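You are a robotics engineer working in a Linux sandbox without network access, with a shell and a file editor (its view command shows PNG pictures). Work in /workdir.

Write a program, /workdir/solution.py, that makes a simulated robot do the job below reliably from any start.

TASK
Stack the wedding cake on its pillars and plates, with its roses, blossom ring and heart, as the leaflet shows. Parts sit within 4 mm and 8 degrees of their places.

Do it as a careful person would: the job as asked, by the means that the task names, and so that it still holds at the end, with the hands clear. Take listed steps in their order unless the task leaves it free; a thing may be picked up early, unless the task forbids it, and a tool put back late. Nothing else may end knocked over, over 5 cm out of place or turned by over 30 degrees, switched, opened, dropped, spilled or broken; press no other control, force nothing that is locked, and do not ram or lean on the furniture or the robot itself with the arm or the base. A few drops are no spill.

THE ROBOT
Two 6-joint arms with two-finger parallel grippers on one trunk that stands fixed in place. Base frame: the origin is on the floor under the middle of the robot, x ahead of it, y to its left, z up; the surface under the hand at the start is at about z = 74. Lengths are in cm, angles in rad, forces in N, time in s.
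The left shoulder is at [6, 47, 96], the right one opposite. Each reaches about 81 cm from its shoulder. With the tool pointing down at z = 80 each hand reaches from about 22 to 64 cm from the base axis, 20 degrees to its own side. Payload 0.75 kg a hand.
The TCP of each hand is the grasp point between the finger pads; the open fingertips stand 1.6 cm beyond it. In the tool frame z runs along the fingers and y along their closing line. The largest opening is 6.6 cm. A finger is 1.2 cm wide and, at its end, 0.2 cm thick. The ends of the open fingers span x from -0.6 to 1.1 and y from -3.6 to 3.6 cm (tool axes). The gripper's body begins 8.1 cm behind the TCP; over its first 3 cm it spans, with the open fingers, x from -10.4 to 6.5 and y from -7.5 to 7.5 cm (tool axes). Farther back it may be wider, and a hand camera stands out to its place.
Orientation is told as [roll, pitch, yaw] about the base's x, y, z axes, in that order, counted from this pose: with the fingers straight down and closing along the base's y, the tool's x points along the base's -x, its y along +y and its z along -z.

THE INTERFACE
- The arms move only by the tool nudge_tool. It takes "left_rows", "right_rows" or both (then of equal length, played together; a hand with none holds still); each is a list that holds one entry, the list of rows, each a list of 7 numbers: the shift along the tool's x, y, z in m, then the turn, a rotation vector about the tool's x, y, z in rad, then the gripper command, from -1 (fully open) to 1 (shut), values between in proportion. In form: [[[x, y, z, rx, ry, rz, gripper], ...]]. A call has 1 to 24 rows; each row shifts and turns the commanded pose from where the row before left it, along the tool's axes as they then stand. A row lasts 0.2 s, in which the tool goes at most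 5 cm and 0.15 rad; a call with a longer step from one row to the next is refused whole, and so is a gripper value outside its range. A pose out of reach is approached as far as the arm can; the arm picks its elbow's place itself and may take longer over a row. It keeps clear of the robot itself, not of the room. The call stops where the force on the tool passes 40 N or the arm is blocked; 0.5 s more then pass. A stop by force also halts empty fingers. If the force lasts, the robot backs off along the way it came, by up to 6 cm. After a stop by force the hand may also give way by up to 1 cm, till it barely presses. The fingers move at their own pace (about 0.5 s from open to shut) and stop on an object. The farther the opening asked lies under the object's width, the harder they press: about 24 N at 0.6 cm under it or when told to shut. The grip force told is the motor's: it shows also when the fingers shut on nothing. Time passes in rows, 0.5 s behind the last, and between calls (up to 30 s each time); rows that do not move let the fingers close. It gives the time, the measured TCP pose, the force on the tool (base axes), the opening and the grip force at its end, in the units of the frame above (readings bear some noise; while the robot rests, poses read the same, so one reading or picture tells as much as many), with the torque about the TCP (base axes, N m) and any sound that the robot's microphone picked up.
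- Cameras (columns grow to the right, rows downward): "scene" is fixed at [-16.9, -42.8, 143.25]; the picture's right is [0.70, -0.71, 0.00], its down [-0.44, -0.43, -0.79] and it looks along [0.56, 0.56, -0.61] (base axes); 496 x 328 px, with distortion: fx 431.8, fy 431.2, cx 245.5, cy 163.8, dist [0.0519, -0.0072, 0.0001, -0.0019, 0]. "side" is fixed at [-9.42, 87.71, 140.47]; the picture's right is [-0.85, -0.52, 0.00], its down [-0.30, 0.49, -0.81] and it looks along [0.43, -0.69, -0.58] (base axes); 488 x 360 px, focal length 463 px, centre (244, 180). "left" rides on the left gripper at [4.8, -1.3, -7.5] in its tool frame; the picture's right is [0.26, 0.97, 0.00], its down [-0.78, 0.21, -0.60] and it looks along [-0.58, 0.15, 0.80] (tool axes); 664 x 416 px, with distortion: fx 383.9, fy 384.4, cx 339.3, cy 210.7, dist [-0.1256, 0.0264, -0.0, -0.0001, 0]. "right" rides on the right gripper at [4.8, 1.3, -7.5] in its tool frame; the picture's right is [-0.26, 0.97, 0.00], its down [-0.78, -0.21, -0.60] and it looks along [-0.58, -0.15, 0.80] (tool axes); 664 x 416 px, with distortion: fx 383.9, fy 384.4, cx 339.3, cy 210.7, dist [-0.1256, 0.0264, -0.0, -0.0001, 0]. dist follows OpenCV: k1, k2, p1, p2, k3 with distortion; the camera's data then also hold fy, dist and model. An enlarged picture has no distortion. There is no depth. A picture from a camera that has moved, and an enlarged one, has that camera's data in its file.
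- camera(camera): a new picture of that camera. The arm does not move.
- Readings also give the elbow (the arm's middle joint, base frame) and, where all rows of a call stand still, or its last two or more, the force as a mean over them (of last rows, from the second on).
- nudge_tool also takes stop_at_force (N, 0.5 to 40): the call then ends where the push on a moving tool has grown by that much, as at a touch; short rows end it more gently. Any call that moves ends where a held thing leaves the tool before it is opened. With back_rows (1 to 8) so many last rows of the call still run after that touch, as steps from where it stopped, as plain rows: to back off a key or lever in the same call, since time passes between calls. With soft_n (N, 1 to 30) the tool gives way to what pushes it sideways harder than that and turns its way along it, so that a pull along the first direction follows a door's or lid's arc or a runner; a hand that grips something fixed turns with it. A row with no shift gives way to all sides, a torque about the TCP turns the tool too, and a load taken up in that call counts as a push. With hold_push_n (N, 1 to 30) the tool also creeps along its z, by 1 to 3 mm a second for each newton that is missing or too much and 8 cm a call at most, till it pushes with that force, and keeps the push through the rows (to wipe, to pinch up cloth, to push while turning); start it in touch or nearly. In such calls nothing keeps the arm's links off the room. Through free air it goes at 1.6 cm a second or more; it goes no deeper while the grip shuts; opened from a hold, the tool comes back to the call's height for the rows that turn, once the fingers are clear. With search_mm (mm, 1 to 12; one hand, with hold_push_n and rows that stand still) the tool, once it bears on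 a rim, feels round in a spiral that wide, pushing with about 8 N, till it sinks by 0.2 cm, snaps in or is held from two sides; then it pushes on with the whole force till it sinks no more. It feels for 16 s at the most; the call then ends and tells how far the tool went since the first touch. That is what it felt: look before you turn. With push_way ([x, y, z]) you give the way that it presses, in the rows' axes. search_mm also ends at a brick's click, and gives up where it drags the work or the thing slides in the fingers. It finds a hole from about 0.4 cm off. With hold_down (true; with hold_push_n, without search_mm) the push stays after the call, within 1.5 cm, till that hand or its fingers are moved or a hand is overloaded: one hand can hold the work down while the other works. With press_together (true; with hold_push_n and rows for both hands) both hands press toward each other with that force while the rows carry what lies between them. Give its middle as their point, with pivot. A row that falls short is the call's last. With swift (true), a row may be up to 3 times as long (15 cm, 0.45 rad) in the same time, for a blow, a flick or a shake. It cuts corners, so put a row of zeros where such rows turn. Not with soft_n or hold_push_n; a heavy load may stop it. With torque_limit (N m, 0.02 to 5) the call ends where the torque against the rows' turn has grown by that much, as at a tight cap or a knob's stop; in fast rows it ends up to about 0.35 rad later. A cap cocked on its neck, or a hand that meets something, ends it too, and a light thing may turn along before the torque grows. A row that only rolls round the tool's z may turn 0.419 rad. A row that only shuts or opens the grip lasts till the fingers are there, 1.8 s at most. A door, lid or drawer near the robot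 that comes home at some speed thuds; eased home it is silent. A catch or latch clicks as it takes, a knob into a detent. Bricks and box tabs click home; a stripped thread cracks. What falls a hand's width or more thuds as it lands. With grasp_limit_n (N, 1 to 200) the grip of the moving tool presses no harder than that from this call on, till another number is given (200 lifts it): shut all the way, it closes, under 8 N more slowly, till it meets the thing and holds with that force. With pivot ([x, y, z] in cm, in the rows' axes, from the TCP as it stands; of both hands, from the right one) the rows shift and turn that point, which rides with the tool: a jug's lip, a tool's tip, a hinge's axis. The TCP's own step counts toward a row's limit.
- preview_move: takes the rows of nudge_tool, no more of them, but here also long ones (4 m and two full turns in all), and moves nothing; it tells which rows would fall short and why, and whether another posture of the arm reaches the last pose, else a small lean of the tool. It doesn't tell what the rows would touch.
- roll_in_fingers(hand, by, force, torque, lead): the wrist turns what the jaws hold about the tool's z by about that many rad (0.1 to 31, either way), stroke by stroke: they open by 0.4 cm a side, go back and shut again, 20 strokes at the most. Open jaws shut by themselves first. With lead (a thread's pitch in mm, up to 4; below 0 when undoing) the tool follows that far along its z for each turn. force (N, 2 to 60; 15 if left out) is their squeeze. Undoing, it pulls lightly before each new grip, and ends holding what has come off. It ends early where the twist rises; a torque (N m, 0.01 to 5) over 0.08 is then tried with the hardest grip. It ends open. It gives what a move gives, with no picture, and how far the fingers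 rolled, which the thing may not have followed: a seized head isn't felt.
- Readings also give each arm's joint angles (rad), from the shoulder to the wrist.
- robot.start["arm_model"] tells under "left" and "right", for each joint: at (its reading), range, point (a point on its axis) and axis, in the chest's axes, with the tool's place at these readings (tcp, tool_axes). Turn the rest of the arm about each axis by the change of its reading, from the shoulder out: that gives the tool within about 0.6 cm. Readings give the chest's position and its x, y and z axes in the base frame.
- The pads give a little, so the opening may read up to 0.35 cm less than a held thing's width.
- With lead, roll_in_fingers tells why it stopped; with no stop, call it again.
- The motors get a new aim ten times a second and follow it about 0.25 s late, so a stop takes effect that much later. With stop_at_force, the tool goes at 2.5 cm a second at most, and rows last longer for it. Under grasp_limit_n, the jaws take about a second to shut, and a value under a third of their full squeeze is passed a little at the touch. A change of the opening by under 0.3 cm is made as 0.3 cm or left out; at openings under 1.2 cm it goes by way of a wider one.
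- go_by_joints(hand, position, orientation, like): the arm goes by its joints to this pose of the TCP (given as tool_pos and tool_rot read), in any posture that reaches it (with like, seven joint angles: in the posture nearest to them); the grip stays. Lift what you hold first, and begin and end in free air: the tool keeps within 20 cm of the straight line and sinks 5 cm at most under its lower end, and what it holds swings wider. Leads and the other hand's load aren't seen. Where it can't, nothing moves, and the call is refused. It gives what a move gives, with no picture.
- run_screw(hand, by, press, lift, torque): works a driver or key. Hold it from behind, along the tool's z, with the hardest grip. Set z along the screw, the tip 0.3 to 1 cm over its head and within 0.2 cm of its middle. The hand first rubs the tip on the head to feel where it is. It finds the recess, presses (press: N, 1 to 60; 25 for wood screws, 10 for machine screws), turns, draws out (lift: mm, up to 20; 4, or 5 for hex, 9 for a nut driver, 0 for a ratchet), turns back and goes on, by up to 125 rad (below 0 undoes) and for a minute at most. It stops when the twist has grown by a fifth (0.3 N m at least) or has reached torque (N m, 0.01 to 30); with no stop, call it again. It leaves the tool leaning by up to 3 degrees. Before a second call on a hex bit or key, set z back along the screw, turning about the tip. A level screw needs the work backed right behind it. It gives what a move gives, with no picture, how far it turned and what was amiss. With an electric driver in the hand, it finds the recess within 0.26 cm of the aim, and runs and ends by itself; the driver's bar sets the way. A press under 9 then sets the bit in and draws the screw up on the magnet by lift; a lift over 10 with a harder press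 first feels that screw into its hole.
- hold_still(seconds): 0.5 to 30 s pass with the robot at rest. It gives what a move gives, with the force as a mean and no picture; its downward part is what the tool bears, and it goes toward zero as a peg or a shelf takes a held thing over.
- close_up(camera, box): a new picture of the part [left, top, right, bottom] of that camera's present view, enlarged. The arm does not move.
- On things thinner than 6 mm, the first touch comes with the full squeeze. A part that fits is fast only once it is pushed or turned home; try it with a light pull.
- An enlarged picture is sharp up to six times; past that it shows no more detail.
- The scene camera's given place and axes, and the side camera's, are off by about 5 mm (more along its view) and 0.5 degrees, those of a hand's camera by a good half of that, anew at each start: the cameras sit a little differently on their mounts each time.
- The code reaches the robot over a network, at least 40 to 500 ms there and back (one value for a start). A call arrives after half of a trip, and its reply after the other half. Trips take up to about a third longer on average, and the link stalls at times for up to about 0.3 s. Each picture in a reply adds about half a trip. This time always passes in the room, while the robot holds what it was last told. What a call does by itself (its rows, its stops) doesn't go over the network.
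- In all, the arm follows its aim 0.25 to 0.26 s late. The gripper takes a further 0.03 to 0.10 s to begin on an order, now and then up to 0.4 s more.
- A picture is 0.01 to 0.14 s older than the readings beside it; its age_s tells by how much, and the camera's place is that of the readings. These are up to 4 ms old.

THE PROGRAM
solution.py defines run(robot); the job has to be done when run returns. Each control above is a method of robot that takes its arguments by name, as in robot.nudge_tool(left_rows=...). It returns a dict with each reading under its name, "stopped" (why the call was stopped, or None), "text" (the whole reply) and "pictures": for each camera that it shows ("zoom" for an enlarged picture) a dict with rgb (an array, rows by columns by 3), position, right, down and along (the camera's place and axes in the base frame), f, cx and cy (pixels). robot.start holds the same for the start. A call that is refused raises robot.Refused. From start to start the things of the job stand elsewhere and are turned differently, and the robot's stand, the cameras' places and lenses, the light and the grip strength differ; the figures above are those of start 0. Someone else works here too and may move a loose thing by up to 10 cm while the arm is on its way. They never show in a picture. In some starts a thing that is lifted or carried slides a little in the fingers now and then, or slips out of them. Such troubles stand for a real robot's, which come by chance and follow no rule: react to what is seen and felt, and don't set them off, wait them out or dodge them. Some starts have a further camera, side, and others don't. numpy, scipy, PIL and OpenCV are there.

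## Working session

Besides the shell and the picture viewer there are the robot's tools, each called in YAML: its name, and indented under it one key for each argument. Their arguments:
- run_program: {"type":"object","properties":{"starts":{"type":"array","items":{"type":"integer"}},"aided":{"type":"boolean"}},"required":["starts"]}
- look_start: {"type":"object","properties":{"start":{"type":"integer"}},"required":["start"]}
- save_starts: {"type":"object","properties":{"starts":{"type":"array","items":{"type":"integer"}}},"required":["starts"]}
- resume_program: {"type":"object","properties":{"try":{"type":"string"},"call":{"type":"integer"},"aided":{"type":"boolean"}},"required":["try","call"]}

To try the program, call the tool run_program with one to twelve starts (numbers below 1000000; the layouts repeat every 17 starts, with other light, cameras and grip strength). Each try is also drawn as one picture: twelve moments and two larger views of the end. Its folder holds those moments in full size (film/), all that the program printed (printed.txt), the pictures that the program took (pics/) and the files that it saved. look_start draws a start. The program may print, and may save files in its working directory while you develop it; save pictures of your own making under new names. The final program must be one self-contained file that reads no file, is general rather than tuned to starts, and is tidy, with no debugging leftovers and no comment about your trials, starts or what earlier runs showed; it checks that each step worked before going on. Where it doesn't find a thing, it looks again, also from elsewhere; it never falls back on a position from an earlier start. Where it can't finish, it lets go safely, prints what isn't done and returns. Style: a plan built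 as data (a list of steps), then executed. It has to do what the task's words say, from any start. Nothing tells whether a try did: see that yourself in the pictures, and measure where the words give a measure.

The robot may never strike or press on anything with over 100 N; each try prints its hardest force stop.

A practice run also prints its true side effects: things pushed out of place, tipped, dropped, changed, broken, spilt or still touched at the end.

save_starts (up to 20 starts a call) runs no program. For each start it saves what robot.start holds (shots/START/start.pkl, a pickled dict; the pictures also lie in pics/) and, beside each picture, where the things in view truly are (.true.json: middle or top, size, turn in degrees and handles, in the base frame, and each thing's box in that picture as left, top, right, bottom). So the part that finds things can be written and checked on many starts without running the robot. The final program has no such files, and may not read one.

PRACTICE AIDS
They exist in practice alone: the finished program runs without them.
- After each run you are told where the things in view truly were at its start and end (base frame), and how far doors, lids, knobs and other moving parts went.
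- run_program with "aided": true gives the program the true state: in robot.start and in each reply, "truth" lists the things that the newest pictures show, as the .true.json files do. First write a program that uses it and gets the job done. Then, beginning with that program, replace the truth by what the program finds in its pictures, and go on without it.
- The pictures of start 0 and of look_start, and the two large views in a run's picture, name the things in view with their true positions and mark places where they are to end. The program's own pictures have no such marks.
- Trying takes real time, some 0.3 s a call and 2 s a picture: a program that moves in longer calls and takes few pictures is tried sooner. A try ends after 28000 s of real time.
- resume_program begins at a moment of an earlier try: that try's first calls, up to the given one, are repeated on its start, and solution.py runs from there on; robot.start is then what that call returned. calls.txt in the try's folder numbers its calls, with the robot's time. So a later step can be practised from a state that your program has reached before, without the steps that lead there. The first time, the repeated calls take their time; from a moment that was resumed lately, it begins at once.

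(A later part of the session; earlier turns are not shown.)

```bash
cd /workdir; cat src/d_vision.py src/g_find.py
```

```text
# ---------------------------------------------------------------- pictures and model fitting

def ramp(value, zero, one):
    return np.clip((value - zero) / (one - zero), 0, 1)


def hue_and_tint(colours):
    """Hue in degrees (red 0, blue 90) and its strength, with the camera's tone curve undone."""
    light = np.log((colours + np.float32(14)) / (np.float32(272) - colours))
    redness, blueness = light[..., 0] - light[..., 1], light[..., 2] - light[..., 1]
    return np.degrees(np.arctan2(blueness, redness)), np.hypot(redness, blueness)


def paint_match(colours, paints):
    """How well each row of colours suits that row's paint, from 0 to 1."""
    hue, tint = hue_and_tint(colours)
    middle, width, least, most = PAINT_RANGES[paints].T.reshape(4, -1, *[1] * (hue.ndim - 1))
    return ramp(abs(hue - middle), width + 10, width) * ramp(tint, least / 2 - 0.01, least) * ramp(tint, 2 * most, most)


def edge_scale(brightness):
    """The step in brightness that counts as full contrast."""
    return (brightness + 25) * (300 - brightness) / 210


def spread(shift, turn):
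    """The information matrix of a pose known to within these shifts and turns."""
    return np.diag(np.r_[np.broadcast_to(shift, 3), np.broadcast_to(turn, 3)] ** -2.0)


class Thing:
    """A body and what is believed about its pose; a held one's pose is in the holder's tool frame."""

    def __init__(self, kind, pose, holder=None):
        self.kind, self.shape, self.pose, self.holder = kind, SHAPES[kind], pose, holder
        self.expect(spread(0.1, 0.02))
        self.score = self.seen = self.merit = 0.0
        self.seat = self.origin = None
        self.covariance = np.eye(6)

    def expect(self, info, pose=None):
        self.mean, self.info = self.pose if pose is None else pose, info
        return self

    def error(self):
        return twist_between(self.mean, self.pose)

    def update(self, step):
        self.pose = twisted(self.pose, step)

    @property
    def place(self):
        return self.pose[:3, 3]

    @property
    def middle(self):
        return carry(self.pose, self.shape.centre)


class Slack:
    """The small error of an arm's calibration in one posture."""

    def __init__(self, shift=0.12, turn=0.003, mean=np.zeros(6)):
        self.mean, self.twist, self.info = mean, mean, spread(shift, turn)

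    def error(self):
        return self.twist - self.mean

    def update(self, step):
        self.twist = self.twist + step


@dataclass
class Posture:
    """An arm's state while a picture was taken."""
    calibration: Calibration
    q: np.ndarray
    opening: float
    slack: Slack

    def tool(self):
        return twisted(self.calibration.tool(self.q), self.slack.twist)


@dataclass
class Outline:
    """Points on the visible edges of a thing in one picture."""
    points: np.ndarray
    pixels: np.ndarray
    normals: np.ndarray
    scale: np.ndarray
    paints: np.ndarray
    weights: np.ndarray


def fingers_of(hand, opening):
    return [Thing("finger+", frame([0, opening / 2, 0]), hand), Thing("finger-", frame([0, -opening / 2, 0]), hand)]


def sample(image, pixels):
    pixels = pixels.astype(np.float32)
    flat = pixels.reshape(len(pixels), -1, 2)
    values = cv2.remap(image, flat, None, cv2.INTER_LINEAR, borderMode=cv2.BORDER_REPLICATE)
    return np.float32(values).reshape(pixels.shape[:-1] + image.shape[2:])


class View:
    """An undistorted picture of a hand's camera."""

    def __init__(self, hand, picture, postures, balance):
        self.hand, self.postures, self.balance = hand, postures, balance
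        soft = cv2.GaussianBlur(picture["rgb"].astype(np.float32), (0, 0), 0.8)
        self.image = cv2.convertScaleAbs(soft * np.float32(balance / np.min(balance)))
        self.focal, self.centre = picture["f"], np.array([picture["cx"], picture["cy"]]) - 0.5
        self.size = np.array(self.image.shape[1::-1])
        self.grippers = [finger for name, posture in postures.items() for finger in fingers_of(name, posture.opening)]
        self.grippers.append(Thing("hand", frame(), OTHER[hand]))
        self.refresh()

    def refresh(self):
        self.tools = {hand: posture.tool() for hand, posture in self.postures.items()}
        self.camera = self.tools[self.hand] @ self.postures[self.hand].calibration.mount()
        self.eye = self.camera[:3, 3]

    def pose_of(self, thing):
        return self.tools[thing.holder] @ thing.pose if thing.holder else thing.pose

    def project(self, points):
        local = (points - self.eye) @ self.camera[:3, :3]
        return local[..., :2] / local[..., 2:].clip(0.5) * self.focal + self.centre, local[..., 2]

    def rays(self, pixels):
        flat = (np.asarray(pixels, float) - self.centre) / self.focal
        return unit(np.concatenate([flat, np.ones_like(flat[..., :1])], -1) @ self.camera[:3, :3].T)

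    def inside(self, pixels, depth, border=3):
        return (depth > 2) & (pixels > border).all(-1) & (pixels < self.size - 1 - border).all(-1)

    def hidden(self, points, scene, subject=None):
        hidden = np.zeros(len(points), bool)
        bodies = [*self.grippers, *scene]
        poses = np.array([self.pose_of(body) for body in bodies])
        towards = np.array([carry(pose, body.shape.centre) for pose, body in zip(poses, bodies)]) - self.eye
        along = unit(points - self.eye) @ towards.T
        radii = np.array([body.shape.radius for body in bodies]) + 0.1
        for index in np.flatnonzero(((towards ** 2).sum(1) - along.clip(0) ** 2 < radii ** 2).any(0)):
            body, back, rest = bodies[index], inverse(poses[index]), np.flatnonzero(~hidden)
            margin = 0.08 if index < len(self.grippers) and body is not subject else -0.025
            hidden[rest] = body.shape.hides(carry(back, self.eye), carry(back, points[rest]), margin)
        return hidden

    def open_pixels(self, shrink):
        """A mask, smaller than the picture, of where it looks down on the table past the grippers."""
        width, rows = self.size // 6
        pixels = (np.dstack(np.meshgrid(np.arange(width), np.arange(rows))) + 0.5) * self.size / [width, rows] - 0.5
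        rays = self.rays(pixels.reshape(-1, 2))
        free = (rays[:, 2] < -0.3) & ~self.hidden(self.eye + 25 * rays, [Thing("stand", frame())])
        return cv2.resize(cv2.erode(np.float32(free).reshape(rows, width), np.ones((2, 2))), tuple(self.size // shrink))

    def blot(self, layer, pose, solid, shrink):
        """Sets a layer, smaller than the picture, to zero where this solid shows."""
        corners, depth = self.project(carry(pose, solid.rings.reshape(-1, 3)))
        if depth.max() > 2:
            hull = cv2.convexHull(np.int32(np.round(corners / shrink)))
            cv2.fillConvexPoly(layer, hull, 0)
            cv2.polylines(layer, [hull], True, 0, 2)

    def outline(self, thing, scene=()):
        pose, edges = self.pose_of(thing), thing.shape.edges
        gaze = carry(inverse(pose), self.eye) - edges[:, :3]
        one, two = (gaze * edges[:, 6:9]).sum(1) > 0, (gaze * edges[:, 9:12]).sum(1) > 0
        edges = edges[(one != two) | (one & (edges[:, 12] > 0))]
        points = carry(pose, edges[:, :3])
        pixels, depth = self.project(points)
        keep = np.flatnonzero(self.inside(pixels, depth))
        if len(keep):
            known = any(thing is body for body in [*self.grippers, *scene])
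            keep = keep[~self.hidden(points[keep], scene if known else [*scene, thing], thing)]
        edges, points, pixels, scale = edges[keep], points[keep], pixels[keep], self.focal / depth[keep]
        along = (self.project(points + 0.01 * edges[:, 3:6] @ pose[:3, :3].T)[0] - pixels) / 0.01
        outward = self.project(points + 0.01 * (edges[:, 6:9] + edges[:, 9:12]) @ pose[:3, :3].T)[0] - pixels
        normals = unit(along[:, ::-1] * [1, -1])
        normals *= np.where((normals * outward).sum(1) < 0, -1, 1)[:, None]
        weights = edges[:, 14] * (np.linalg.norm(along, axis=1) / scale).clip(0, 1)
        return Outline(points, pixels, normals, scale, edges[:, 13].astype(int), weights)

    def seek(self, line, reach, shift=0.0):
        """For each outline point: how far out the likeliest edge lies, in pixels, and how clear it is."""
        reach = np.maximum(reach * line.scale, 2.2)
        half = int(min(reach.max(), 40)) + 5
        steps = np.arange(-half, half + 1)
        across = line.normals[:, None, None] * steps[:, None, None]
        beside = (line.normals[:, ::-1] * [1, -1])[:, None, None] * np.array([-1.0, 0, 1])[:, None]
        strip = sample(self.image, (line.pixels + shift)[:, None, None] + across + beside)
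        profile = strip.mean(2)
        rise = np.zeros(profile.shape[:2])
        rise[:, 1:-1] = np.linalg.norm(profile[:, 2:] - profile[:, :-2], axis=-1)
        drift = np.linalg.norm(strip[:, :, 2] - strip[:, :, 0], axis=-1)
        contrast = rise / edge_scale(ndimage.uniform_filter1d(profile.mean(-1), 5, axis=1))
        clear = contrast ** 2 / (contrast ** 2 + 0.05 ** 2) * rise ** 2 / (rise ** 2 + 2 * drift ** 2 + 1e-6)
        clear *= 0.15 + 0.85 * paint_match(np.roll(profile, 2, 1), line.paints)
        peak = (rise > np.roll(rise, 1, 1)) & (rise >= np.roll(rise, -1, 1)) & (abs(steps) <= reach[:, None] + 1)
        merit = peak * clear * contrast ** 0.3 * np.exp(-(steps / reach[:, None]) ** 2)
        rows, best = np.arange(len(reach)), merit.argmax(1).clip(1, 2 * half - 1)
        before, at, after = (rise[rows, best + k] for k in (-1, 0, 1))
        fine = (0.5 * (before - after) / np.minimum(before - 2 * at + after, -1e-6)).clip(-0.5, 0.5)
        offset = steps[best] + fine + (line.normals * shift).sum(1)
        return offset, clear[rows, best] * peak[rows, best]

    def slide(self, line, reach):
        """The shift in pixels, within the reach in cm, that best lays an outline on the picture's edges."""
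        scale = np.median(line.scale)
        shrink = max(1.0, scale / 22)
        span = int(np.ceil(reach * scale / shrink))
        spots = line.pixels / shrink
        corner = np.floor(spots.min(0)) - span - 4
        width, height = (np.ceil(spots.max(0)) + span + 5 - corner).astype(int)
        soft = cv2.GaussianBlur(self.image, (0, 0), 0.4 * shrink) if shrink > 1.3 else self.image
        patch = sample(soft, (np.dstack(np.meshgrid(np.arange(width), np.arange(height))) + corner) * shrink)
        edges = edge_maps(patch)
        paints = {paint: 0.15 + 0.85 * paint_match(patch[None], np.array([paint]))[0] for paint in set(line.paints)}
        bins = np.round(np.arctan2(line.normals[:, 1], line.normals[:, 0]) / np.pi * 8).astype(int) % 8
        first = np.round(spots - corner).astype(int) - span
        inner = np.round(spots - corner - 2 * line.normals).astype(int) - span
        size = 2 * span + 1
        total = np.zeros((size, size), np.float32)
        for (x, y), (u, v), slot, paint, weight in zip(first, inner, bins, line.paints, line.weights):
            total += weight * edges[slot][y:y + size, x:x + size] * paints[paint][v:v + size, u:u + size]
        shifts = np.dstack(np.meshgrid(np.arange(size), np.arange(size))) - span
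        total *= 1 - 0.15 * (shifts ** 2).sum(-1) / span ** 2
        return shifts.reshape(-1, 2)[total.argmax()] * shrink


def edge_maps(image):
    """How clear an edge there is at each pixel, for eight directions."""
    level = edge_scale(cv2.blur(image.mean(-1), (5, 5)))
    gx, gy = (cv2.Sobel(image, cv2.CV_32F, *order, scale=0.25) / level[..., None] for order in ((1, 0), (0, 1)))
    xx, xy, yy = (gx * gx).sum(-1), (gx * gy).sum(-1), (gy * gy).sum(-1)
    maps = []
    for angle in np.arange(8) * np.pi / 8:
        c, s = np.float32(np.cos(angle)), np.float32(np.sin(angle))
        power = (c * c * xx + 2 * c * s * xy + s * s * yy).clip(0)
        maps.append(power / (power + 0.08 ** 2) * (power / (xx + yy + 1e-9)) ** 3)
    return maps


def fit(views, things, scene=(), loose=(), reach=(0.3, 0.2, 0.12, 0.08), slide=0.0, steady=False, calibrate=False):
    """Moves the loose things, and the views unless they are steady, till the things' edges match the pictures.

    Sets each thing's score (the share of its visible outline that was found) and covariance.
    """
    postures = [view.postures[hand] for view in views for hand in HANDS
                if hand == view.hand or any(thing.holder == hand for thing in things)]
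    blocks = list(loose) + ([] if steady else [posture.slack for posture in postures])
    blocks = list(dict.fromkeys(blocks + [posture.calibration for posture in postures if calibrate]))
    ends = np.cumsum([0] + [len(item.info) for item in blocks])
    columns = {item: np.arange(ends[k], ends[k + 1]) for k, item in enumerate(blocks)}
    prior = np.zeros((ends[-1], ends[-1]))
    for item in blocks:
        prior[np.ix_(columns[item], columns[item])] = item.info
    scene = list(dict.fromkeys([*scene, *things]))
    for stage, distance in enumerate(reach):
        terms = []
        for view in views:
            fingers = [part for part in view.grippers if calibrate and part.holder == view.hand]
            for thing in [*things, *fingers]:
                line = view.outline(thing, scene)
                if len(line.weights) < 4:
                    continue
                sliding = slide and stage == 0 and line.weights.sum() > 1.5
                offset, clear = view.seek(line, distance, view.slide(line, slide) if sliding else 0.0)
                terms.append((thing, line, offset, clear, *derivatives(view, thing, line, columns)))
        bias = np.concatenate([item.error() for item in blocks]) if blocks else np.zeros(0)
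        step = np.zeros(ends[-1])
        for tolerance in (slide + distance if stage == 0 else distance) * np.array([1.0, 0.6, 0.4, 0.3]):
            normal, pull = prior.copy(), -prior @ bias
            for thing, line, offset, clear, index, slope in terms:
                miss = (offset - slope @ step[index]) / np.maximum(tolerance * line.scale, 0.7)
                weight = line.weights * clear / (1 + miss ** 2) ** 2 / 0.4 / (0.4 ** 2 + (0.012 * line.scale) ** 2)
                normal[np.ix_(index, index)] += slope.T @ (slope * weight[:, None])
                pull[index] += slope.T @ (weight * offset)
            step = np.linalg.solve(normal, pull)
        for item in blocks:
            item.update(step[columns[item]])
        for view in views if not steady else ():
            view.refresh()
    covariance = np.linalg.inv(normal)
    for thing in things:
        found = thing.seen = 0.0
        for subject, line, offset, clear, index, slope in terms:
            if subject is thing:
                miss = (offset - slope @ step[index]) / np.maximum(0.05 * line.scale, 1.1)
                found += (line.weights * clear * np.exp(-0.5 * miss ** 2)).sum()
                thing.seen += line.weights.sum()
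        thing.score = found / (thing.seen + 0.5)
        if thing in columns:
            thing.covariance = covariance[np.ix_(columns[thing], columns[thing])]
< truncated lines 299-353 >
...rn centres[(stats[:, 4] > 20) & (stats[:, 4] < 1500) & (stats[:, 2:4].max(1) < 60)]


def spot_cake(view):
    """Finds the bottom tier by its green sockets and gold pegs: its pose, the marks seen and their pixels."""
    hue, tint = hue_and_tint(view.image)
    lit = view.image[..., 1] > 45
    sockets = blobs(lit & (abs(hue + 125) < 27) & (tint > 0.22))
    pixels = np.vstack([sockets, blobs(lit & (abs(hue + 62) < 25) & (tint > 0.4))])
    rays = view.rays(pixels)
    spots = (view.eye + rays * (TABLE + 7.2 - view.eye[2]) / rays[:, 2:].clip(None, -0.1))[:, :2]
    unlike = (np.arange(9)[:, None] < 5) != (np.arange(len(spots)) < len(sockets))
    best, most = None, 4.6
    for centre in spots[:len(sockets)]:
        for arm in spots[:len(sockets)] - centre:
            size, angle = np.linalg.norm(arm) / CUPS[0, 0], np.arctan2(arm[1], arm[0])
            if 0.75 < size < 1.3:
                pose = standing([*centre, TABLE], wrapped(angle, np.pi / 2))
                misses = np.linalg.norm(carry(pose, size * CAKE_MARKS)[:, None, :2] - spots, axis=-1) + 9 * unlike
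                merit, seen = np.exp(-(misses.min(1) / 1.2) ** 2).sum(), misses.min(1) < 1.5
                if merit > most:
                    best, most = (pose, CAKE_MARKS[seen], pixels[misses.argmin(1)[seen]]), merit
    return best


def calibrate_on_marks(sightings, cake):
    """Roughly fits an arm's calibration and the cake's place to the marks seen in some views."""
    first = sightings[0][0]
    calibration, start = first.postures[first.hand].calibration, cake.pose
    scale = np.r_[Calibration.SPREAD, (0.1, 0.1, 0.01) if cake.seen else (2, 2, 0.1)]

    def misses(x):
        calibration.values = x[:16] * scale[:16]
        cake.pose = standing(start[:3, 3] + [*(x * scale)[16:18], 0], yaw_of(start) + x[18] * scale[18])
        rows = [x]
        for view, points, pixels in sightings:
            view.refresh()
            miss = (view.project(carry(cake.pose, points))[0] - pixels).ravel() / 2.5
            rows.append(miss / (1 + miss ** 2 / 9) ** 0.25)
        return np.concatenate(rows)

    misses(least_squares(misses, np.r_[calibration.values / scale[:16], 0, 0, 0], ftol=1e-3).x)


def paint_layers(view, shrink):
    """For each paint but the dark one, how well each pixel of the shrunk picture suits it."""
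    image = np.float32(cv2.resize(view.image, tuple(view.size // shrink), interpolation=cv2.INTER_AREA))
    (hue, tint), brightness = hue_and_tint(image), image.mean(-1)
    light = brightness / np.percentile(brightness, 90)

    def near(middle, width):
        return ramp(abs(hue - middle), width + 8, width)

    rosy = near(18, 17) * ramp(tint, 0.35, 0.55) * ramp(image[..., 0], 15, 25)
    return np.array([ramp(tint, 0.5 - 0.13 * near(-40, 20), 0.22) * ramp(light, 0.3, 0.45),
                     near(-116, 24) * ramp(tint, 0.15, 0.3) * ramp(light, 0.1, 0.2),
                     near(-62, 11) * ramp(tint, 0.45, 0.7) * ramp(light, 0.13, 0.22),
                     rosy * ramp(image[..., 1], 12, 26), rosy * ramp(image[..., 1], 38, 22),
                     near(83, 9) * ramp(tint, 0.35, 0.55)])


class Volume:
    """How well each cell of a box suits each paint in all the views that show it."""

    def __init__(self, views, low, high, cell, known):
        self.low, self.cell = np.array(low, float), cell
        nx, ny, nz = self.size = np.ceil((np.array(high) - low) / cell).astype(int) + 1
        sources = []
        for view in views:
            mask, paints = view.open_pixels(3), paint_layers(view, 3)
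            for thing in known:
                for solid in thing.shape.solids:
                    view.blot(paints[PAINTS.index("gold")] if solid.paint == "gold" else mask, thing.pose, solid, 3)
            lens = np.diag([*(view.size // 3 / view.size), 1]) @ np.array(
                [[view.focal, 0, view.centre[0] - 1], [0, view.focal, view.centre[1] - 1], [0, 0, 1]])
            layers = np.float32(np.dstack([*(np.log(0.12 + 0.88 * paints) * mask), mask]))
            sources.append((layers, lens @ view.camera[:3, :3].T, self.low - view.eye))
        self.cells = np.zeros((nz, nx, ny, 6), np.uint8)
        for level in range(nz):
            total = np.tile(np.float32([-1.0] * 6 + [0.5]), (nx, ny, 1))
            for layers, lens, corner in sources:
                mapping = lens @ np.c_[[0, cell, 0], [cell, 0, 0], corner + level * cell * UP]
                total += cv2.warpPerspective(layers, mapping, (ny, nx), flags=cv2.INTER_LINEAR | cv2.WARP_INVERSE_MAP)
            self.cells[level] = 255 * np.exp(total[..., :6] / total[..., 6:])

    def at(self, points, paints):
        x, y, z = (((points[..., k] - self.low[k]) / self.cell + 0.5).astype(int).clip(0, self.size[k] - 1)
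                   for k in range(3))
        return self.cells[z, x, y, paints] / np.float32(255)


def turns(tilts, count, span=2 * np.pi, first=0.0, spin=0.0):
    return [about(2, first + span * k / count) @ about(1, np.radians(tilt)) @ about(2, spin)
            for tilt in tilts for k in range(count)]


UPRIGHT, ASKEW = [np.eye(3)], turns([0], 13, 0.65, -0.3)
PILLAR_RESTS = [UPRIGHT, turns([90], 18, np.pi), turns([78, 66], 24), turns([52, 35], 16)]
ROSE_RESTS = [UPRIGHT, turns([56], 16), turns([110], 12), turns([180], 1)]
RESTS = {"long": PILLAR_RESTS, "short": PILLAR_RESTS, "pink": ROSE_RESTS, "red": ROSE_RESTS,
         "ring": [UPRIGHT], "heart": [turns([0], 16, np.pi), turns([95], 24, spin=np.pi / 2)],
         "middle": [UPRIGHT], "top": [UPRIGHT], "large": [UPRIGHT], "small": [UPRIGHT],
         "bottom": [UPRIGHT],
         "left tray": [ASKEW], "right tray": [ASKEW], "leaflet": [ASKEW]}
LARGE, SMALL = ("middle", "top", "large", "small"), ("ring", "red", "pink", "heart", "long", "short")
TRAYS, PLAIN_EDGES = ("left tray", "right tray"), ("bottom", *LARGE, "long", "short")
PARTS = (*LARGE, "ring", "heart", *["red"] * 2, *["pink", "long", "short"] * 4)
USUAL = {  # the edge score and the colour merit of a true find, and how far the edges are trusted
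    "middle": (0.68, 0.45, 0.8), "top": (0.58, 0.5, 0.8), "large": (0.58, 0.4, 0.8), "small": (0.6, 0.4, 0.8),
    "ring": (0.6, 0.4, 0.7), "red": (0.25, 0.36, 0.4), "pink": (0.22, 0.38, 0.4), "heart": (0.34, 0.18, 0.85),
    "long": (0.6, 0.4, 0.85), "short": (0.62, 0.4, 0.85)}
PLAIN_COLOUR = {"ring": lathe([(1.45, 1.25), (1.45, 1.45)], "green"),
                **{kind: Shape([SHAPES[kind].solids[0],
                                lathe([(radius, ICING[kind] - 0.3), (radius, ICING[kind] - 0.1)], "white", step=0.6)])
                   for kind, radius in (("middle", 5.7), ("top", 3.7))}}


def template(kind, turn, top):
    """Points just inside and just outside the sides of a shape that is turned so, their paints and weights.

    They are counted from the shape's lowest point, which is given too.
    """
    shape = SHAPES[kind]
    edges, corners = PLAIN_COLOUR.get(kind, shape).edges, shape.corners @ turn.T
    foot = corners[corners[:, 2] < corners[:, 2].min() + 0.05].mean(0)
    points, outward = edges[:, :3] @ turn.T - foot, unit(edges[:, 6:9] + edges[:, 9:12]) @ turn.T * [1, 1, 0]
    keep = np.flatnonzero((np.linalg.norm(outward, axis=1) > 0.6) & (points[:, 2] < top))
    keep = keep[np.unique(np.c_[np.round(points[keep] / (0.3 + 0.1 * shape.radius)), edges[keep, 13]],
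                          axis=0, return_index=True)[1]]
    points, outward, paints = points[keep], unit(outward[keep]), edges[keep, 13].astype(int)
    weights = np.bincount(paints)[paints] ** -0.4
    depth = np.where(np.bincount(paints)[paints] > len(paints) / 3, 0.45, 0.25)[:, None]
    return points - depth * outward, points + 0.6 * outward, paints, weights / weights.sum(), foot


def proposals(volume, kind, floor, count):
    """The likeliest resting poses of this kind of thing, each with its merit."""
    shape, found = SHAPES[kind], []
    stride = 1 if shape.radius < 9 else 2
    x, y = np.meshgrid(*(volume.low[k] + volume.cell * np.arange(0, volume.size[k], stride) for k in (0, 1)))
    ground = np.c_[x.ravel(), y.ravel(), floor(np.c_[x.ravel(), y.ravel()])]
    for family in RESTS[kind]:
        merits, poses = [], []
        for turn in family:
            inner, outer, paints, weights, foot = template(kind, turn, volume.size[2] * volume.cell)
            main = np.flatnonzero(paints == np.bincount(paints).argmax())
            feet = ground
            for probe in np.array_split(main[np.linspace(0, len(main) - 1, 7).astype(int)], [2]):
                feet = feet[volume.at(feet[:, None] + inner[probe], paints[probe]).mean(1) > 0.22]
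            merits.append((volume.at(feet[:, None] + inner, paints) - 0.8 * volume.at(feet[:, None] + outer, paints))
                          @ weights)
            best = np.argsort(-merits[-1])[:60 * count]
            merits[-1] = merits[-1][best]
            poses.append(frame(feet[best] - foot, turn))
        merits, poses = np.concatenate(merits), np.concatenate(poses)
        middles = carry(poses, shape.centre)
        for _ in range(count):
            if len(merits) and merits.max() > 0.08:
                best = merits.argmax()
                found.append((merits[best], poses[best]))
                merits[np.linalg.norm(middles - middles[best], axis=1) < 0.5 * shape.radius] = 0
    return found


def floor_under(things):
    """A function that gives the height of the table, or of the tray or cake on it, at level places."""
    def floor(places):
        heights = np.full(len(places), TABLE)
        for thing in things:
            local = carry(inverse(thing.pose), np.c_[places, np.zeros(len(places))])[:, :2]
            if "tray" in thing.kind:
                heights[(abs(local) < TRAY_HALF).all(1)] = TRAY_TOP
            elif thing.kind == "bottom":
                for radius, top in ((11.2, 1.0), (8.8, ICING["bottom"])):
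                    heights[np.linalg.norm(local, axis=1) < radius] = TABLE + top
        return heights

    return floor


def table_edge(views, things):
    """How near to the robot the views show the table's wood to reach, in front of the trays."""
    start = min(thing.place[0] for thing in things if thing.kind in TRAYS) - TRAY_HALF[0]
    x, y = np.meshgrid(start - np.arange(1, 11), things[0].place[1] + np.arange(-30, 31, 2))
    points, wood, seen = ring_at(np.c_[x.ravel(), y.ravel()], TABLE), 0, 0
    for view in views:
        pixels, depth = view.project(points)
        shown = view.inside(pixels, depth) & ~view.hidden(points, [*things, Thing("stand", frame())])
        hue, tint = hue_and_tint(sample(view.image, pixels))
        wood += (shown & (abs(hue + 40) < 22) & (tint > 0.2)).reshape(x.shape).sum(0)
        seen += shown.reshape(x.shape).sum(0)
    return start - np.r_[wood > 0.85 * seen + 3, False].argmin()


def views_of(thing, views, scene, count):
    """The views that show most of a thing."""
    shown = np.array([(line.weights * line.scale).sum() for line in (view.outline(thing, scene) for view in views)])
    return [views[k] for k in np.argsort(-shown)[:count] if shown[k] > 0]


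def resting(thing, floor):
    """Sets what is expected of a thing that rests about where it was seen: level on the floor, if it nearly is."""
    x, y, z = thing.place
    height = floor(thing.place[None, :2])[0]
    if lean_of(thing.pose) < 0.06 and abs(z - height) < 0.35:
        return thing.expect(spread([0.6, 0.6, 0.04], [0.01, 0.01, 0.3]), standing([x, y, height], yaw_of(thing.pose)))
    return thing.expect(spread([0.6, 0.6, 0.4], 0.2))


def overlap(one, two):
    """How deep two things reach into each other."""
    between = np.linalg.norm(one.middle - two.middle)
    if between > one.shape.radius + two.shape.radius:
        return 0.0
    depths = [-a.shape.distance(carry(inverse(a.pose) @ b.pose, np.vstack([b.shape.skin, b.shape.centres])), 0.1).min()
              for a, b in ((one, two), (two, one))]
    return max(2.2 - between, *depths)


def turn_to_fit(views, thing, scene, count):
    """Tries a thing with a square pattern at so many turns about its axis, and keeps the one that fits best."""
    guesses = thing.pose @ standing((0, 0, 0), wrapped(np.arange(count) * np.pi / 2 / count, np.pi / 2))
    fit_from(guesses, views, thing, scene, spread(0.3, 0.1), reach=(0.4, 0.2, 0.12))


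def candidates(volume, views, known, kind, count):
    """Things of this kind where the colours suggest them, fitted to the pictures' edges."""
    found = []
    for merit, pose in proposals(volume, kind, floor_under(known), count):
        level = lean_of(pose) < 0.01 and kind not in LARGE
        thing = Thing(kind, pose).expect(spread([0.6, 0.6, 0.15], [0.02, 0.02, 0.3]) if level else spread(0.5, 0.15))
        if any(overlap(thing, other) > 0.9 for other in known):
            continue
        some = views_of(thing, views, known, 8)
        if len(some) > 1:
            fit(some, [thing], known, [thing], reach=(0.5, 0.3, 0.2, 0.12) if kind in SMALL else (0.9, 0.5, 0.3), steady=True)
            if kind not in SMALL and thing.score > 0.15:
                turn_to_fit(some, thing, known, 1 if kind == "top" else 7)
            thing.merit = merit * min(len(some) / 5, 1)
            found.append(thing)
    return found


def likeness(thing):
    """About 1 for a thing whose edges and colours are there, and less for one that only seems so."""
    score, merit, trust = USUAL[thing.kind]
    return (thing.score / score) ** trust * min(thing.merit / merit, 1.2) ** (1.1 - trust)


def shows(views, part, scene):
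    """Whether a part that has just been fitted to these views is really there."""
    score, merit, trust = USUAL[part.kind]
    return part.score > (0.3 + 0.4 * trust) * score and colour_share(views, part, scene) > min(merit, 0.38)


def find_parts(views, known, wanted, box, least):
    """Finds what it can of the wanted kinds of parts in a box, the large ones first; and the near misses."""
    found, doubtful, wanted = [], [], list(wanted)
    for kinds, extra, needed in ((LARGE, 2, 0.8), (LARGE, 4, least), (SMALL, 2, 0.85), (SMALL, 5, least)):
        kinds, scene = [kind for kind in kinds if kind in wanted], known + found
        if kinds:
            volume = Volume(views, *box, 0.3, [thing for thing in scene if "tray" not in thing.kind])
            pool = [t for kind in kinds for t in candidates(volume, views, scene, kind, wanted.count(kind) + extra)]
            for thing in sorted(pool, key=likeness, reverse=True):
                if thing.kind in wanted and all(overlap(thing, other) < 0.6 for other in found):
                    if likeness(thing) > needed:
                        found.append(thing)
                        wanted.remove(thing.kind)
                    elif likeness(thing) > 0.35 and all(overlap(thing, other) < 0.3 for other in doubtful):
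                        doubtful.append(thing)
    return found, [thing for thing in doubtful if thing.kind in wanted][:len(wanted) + 1]
```

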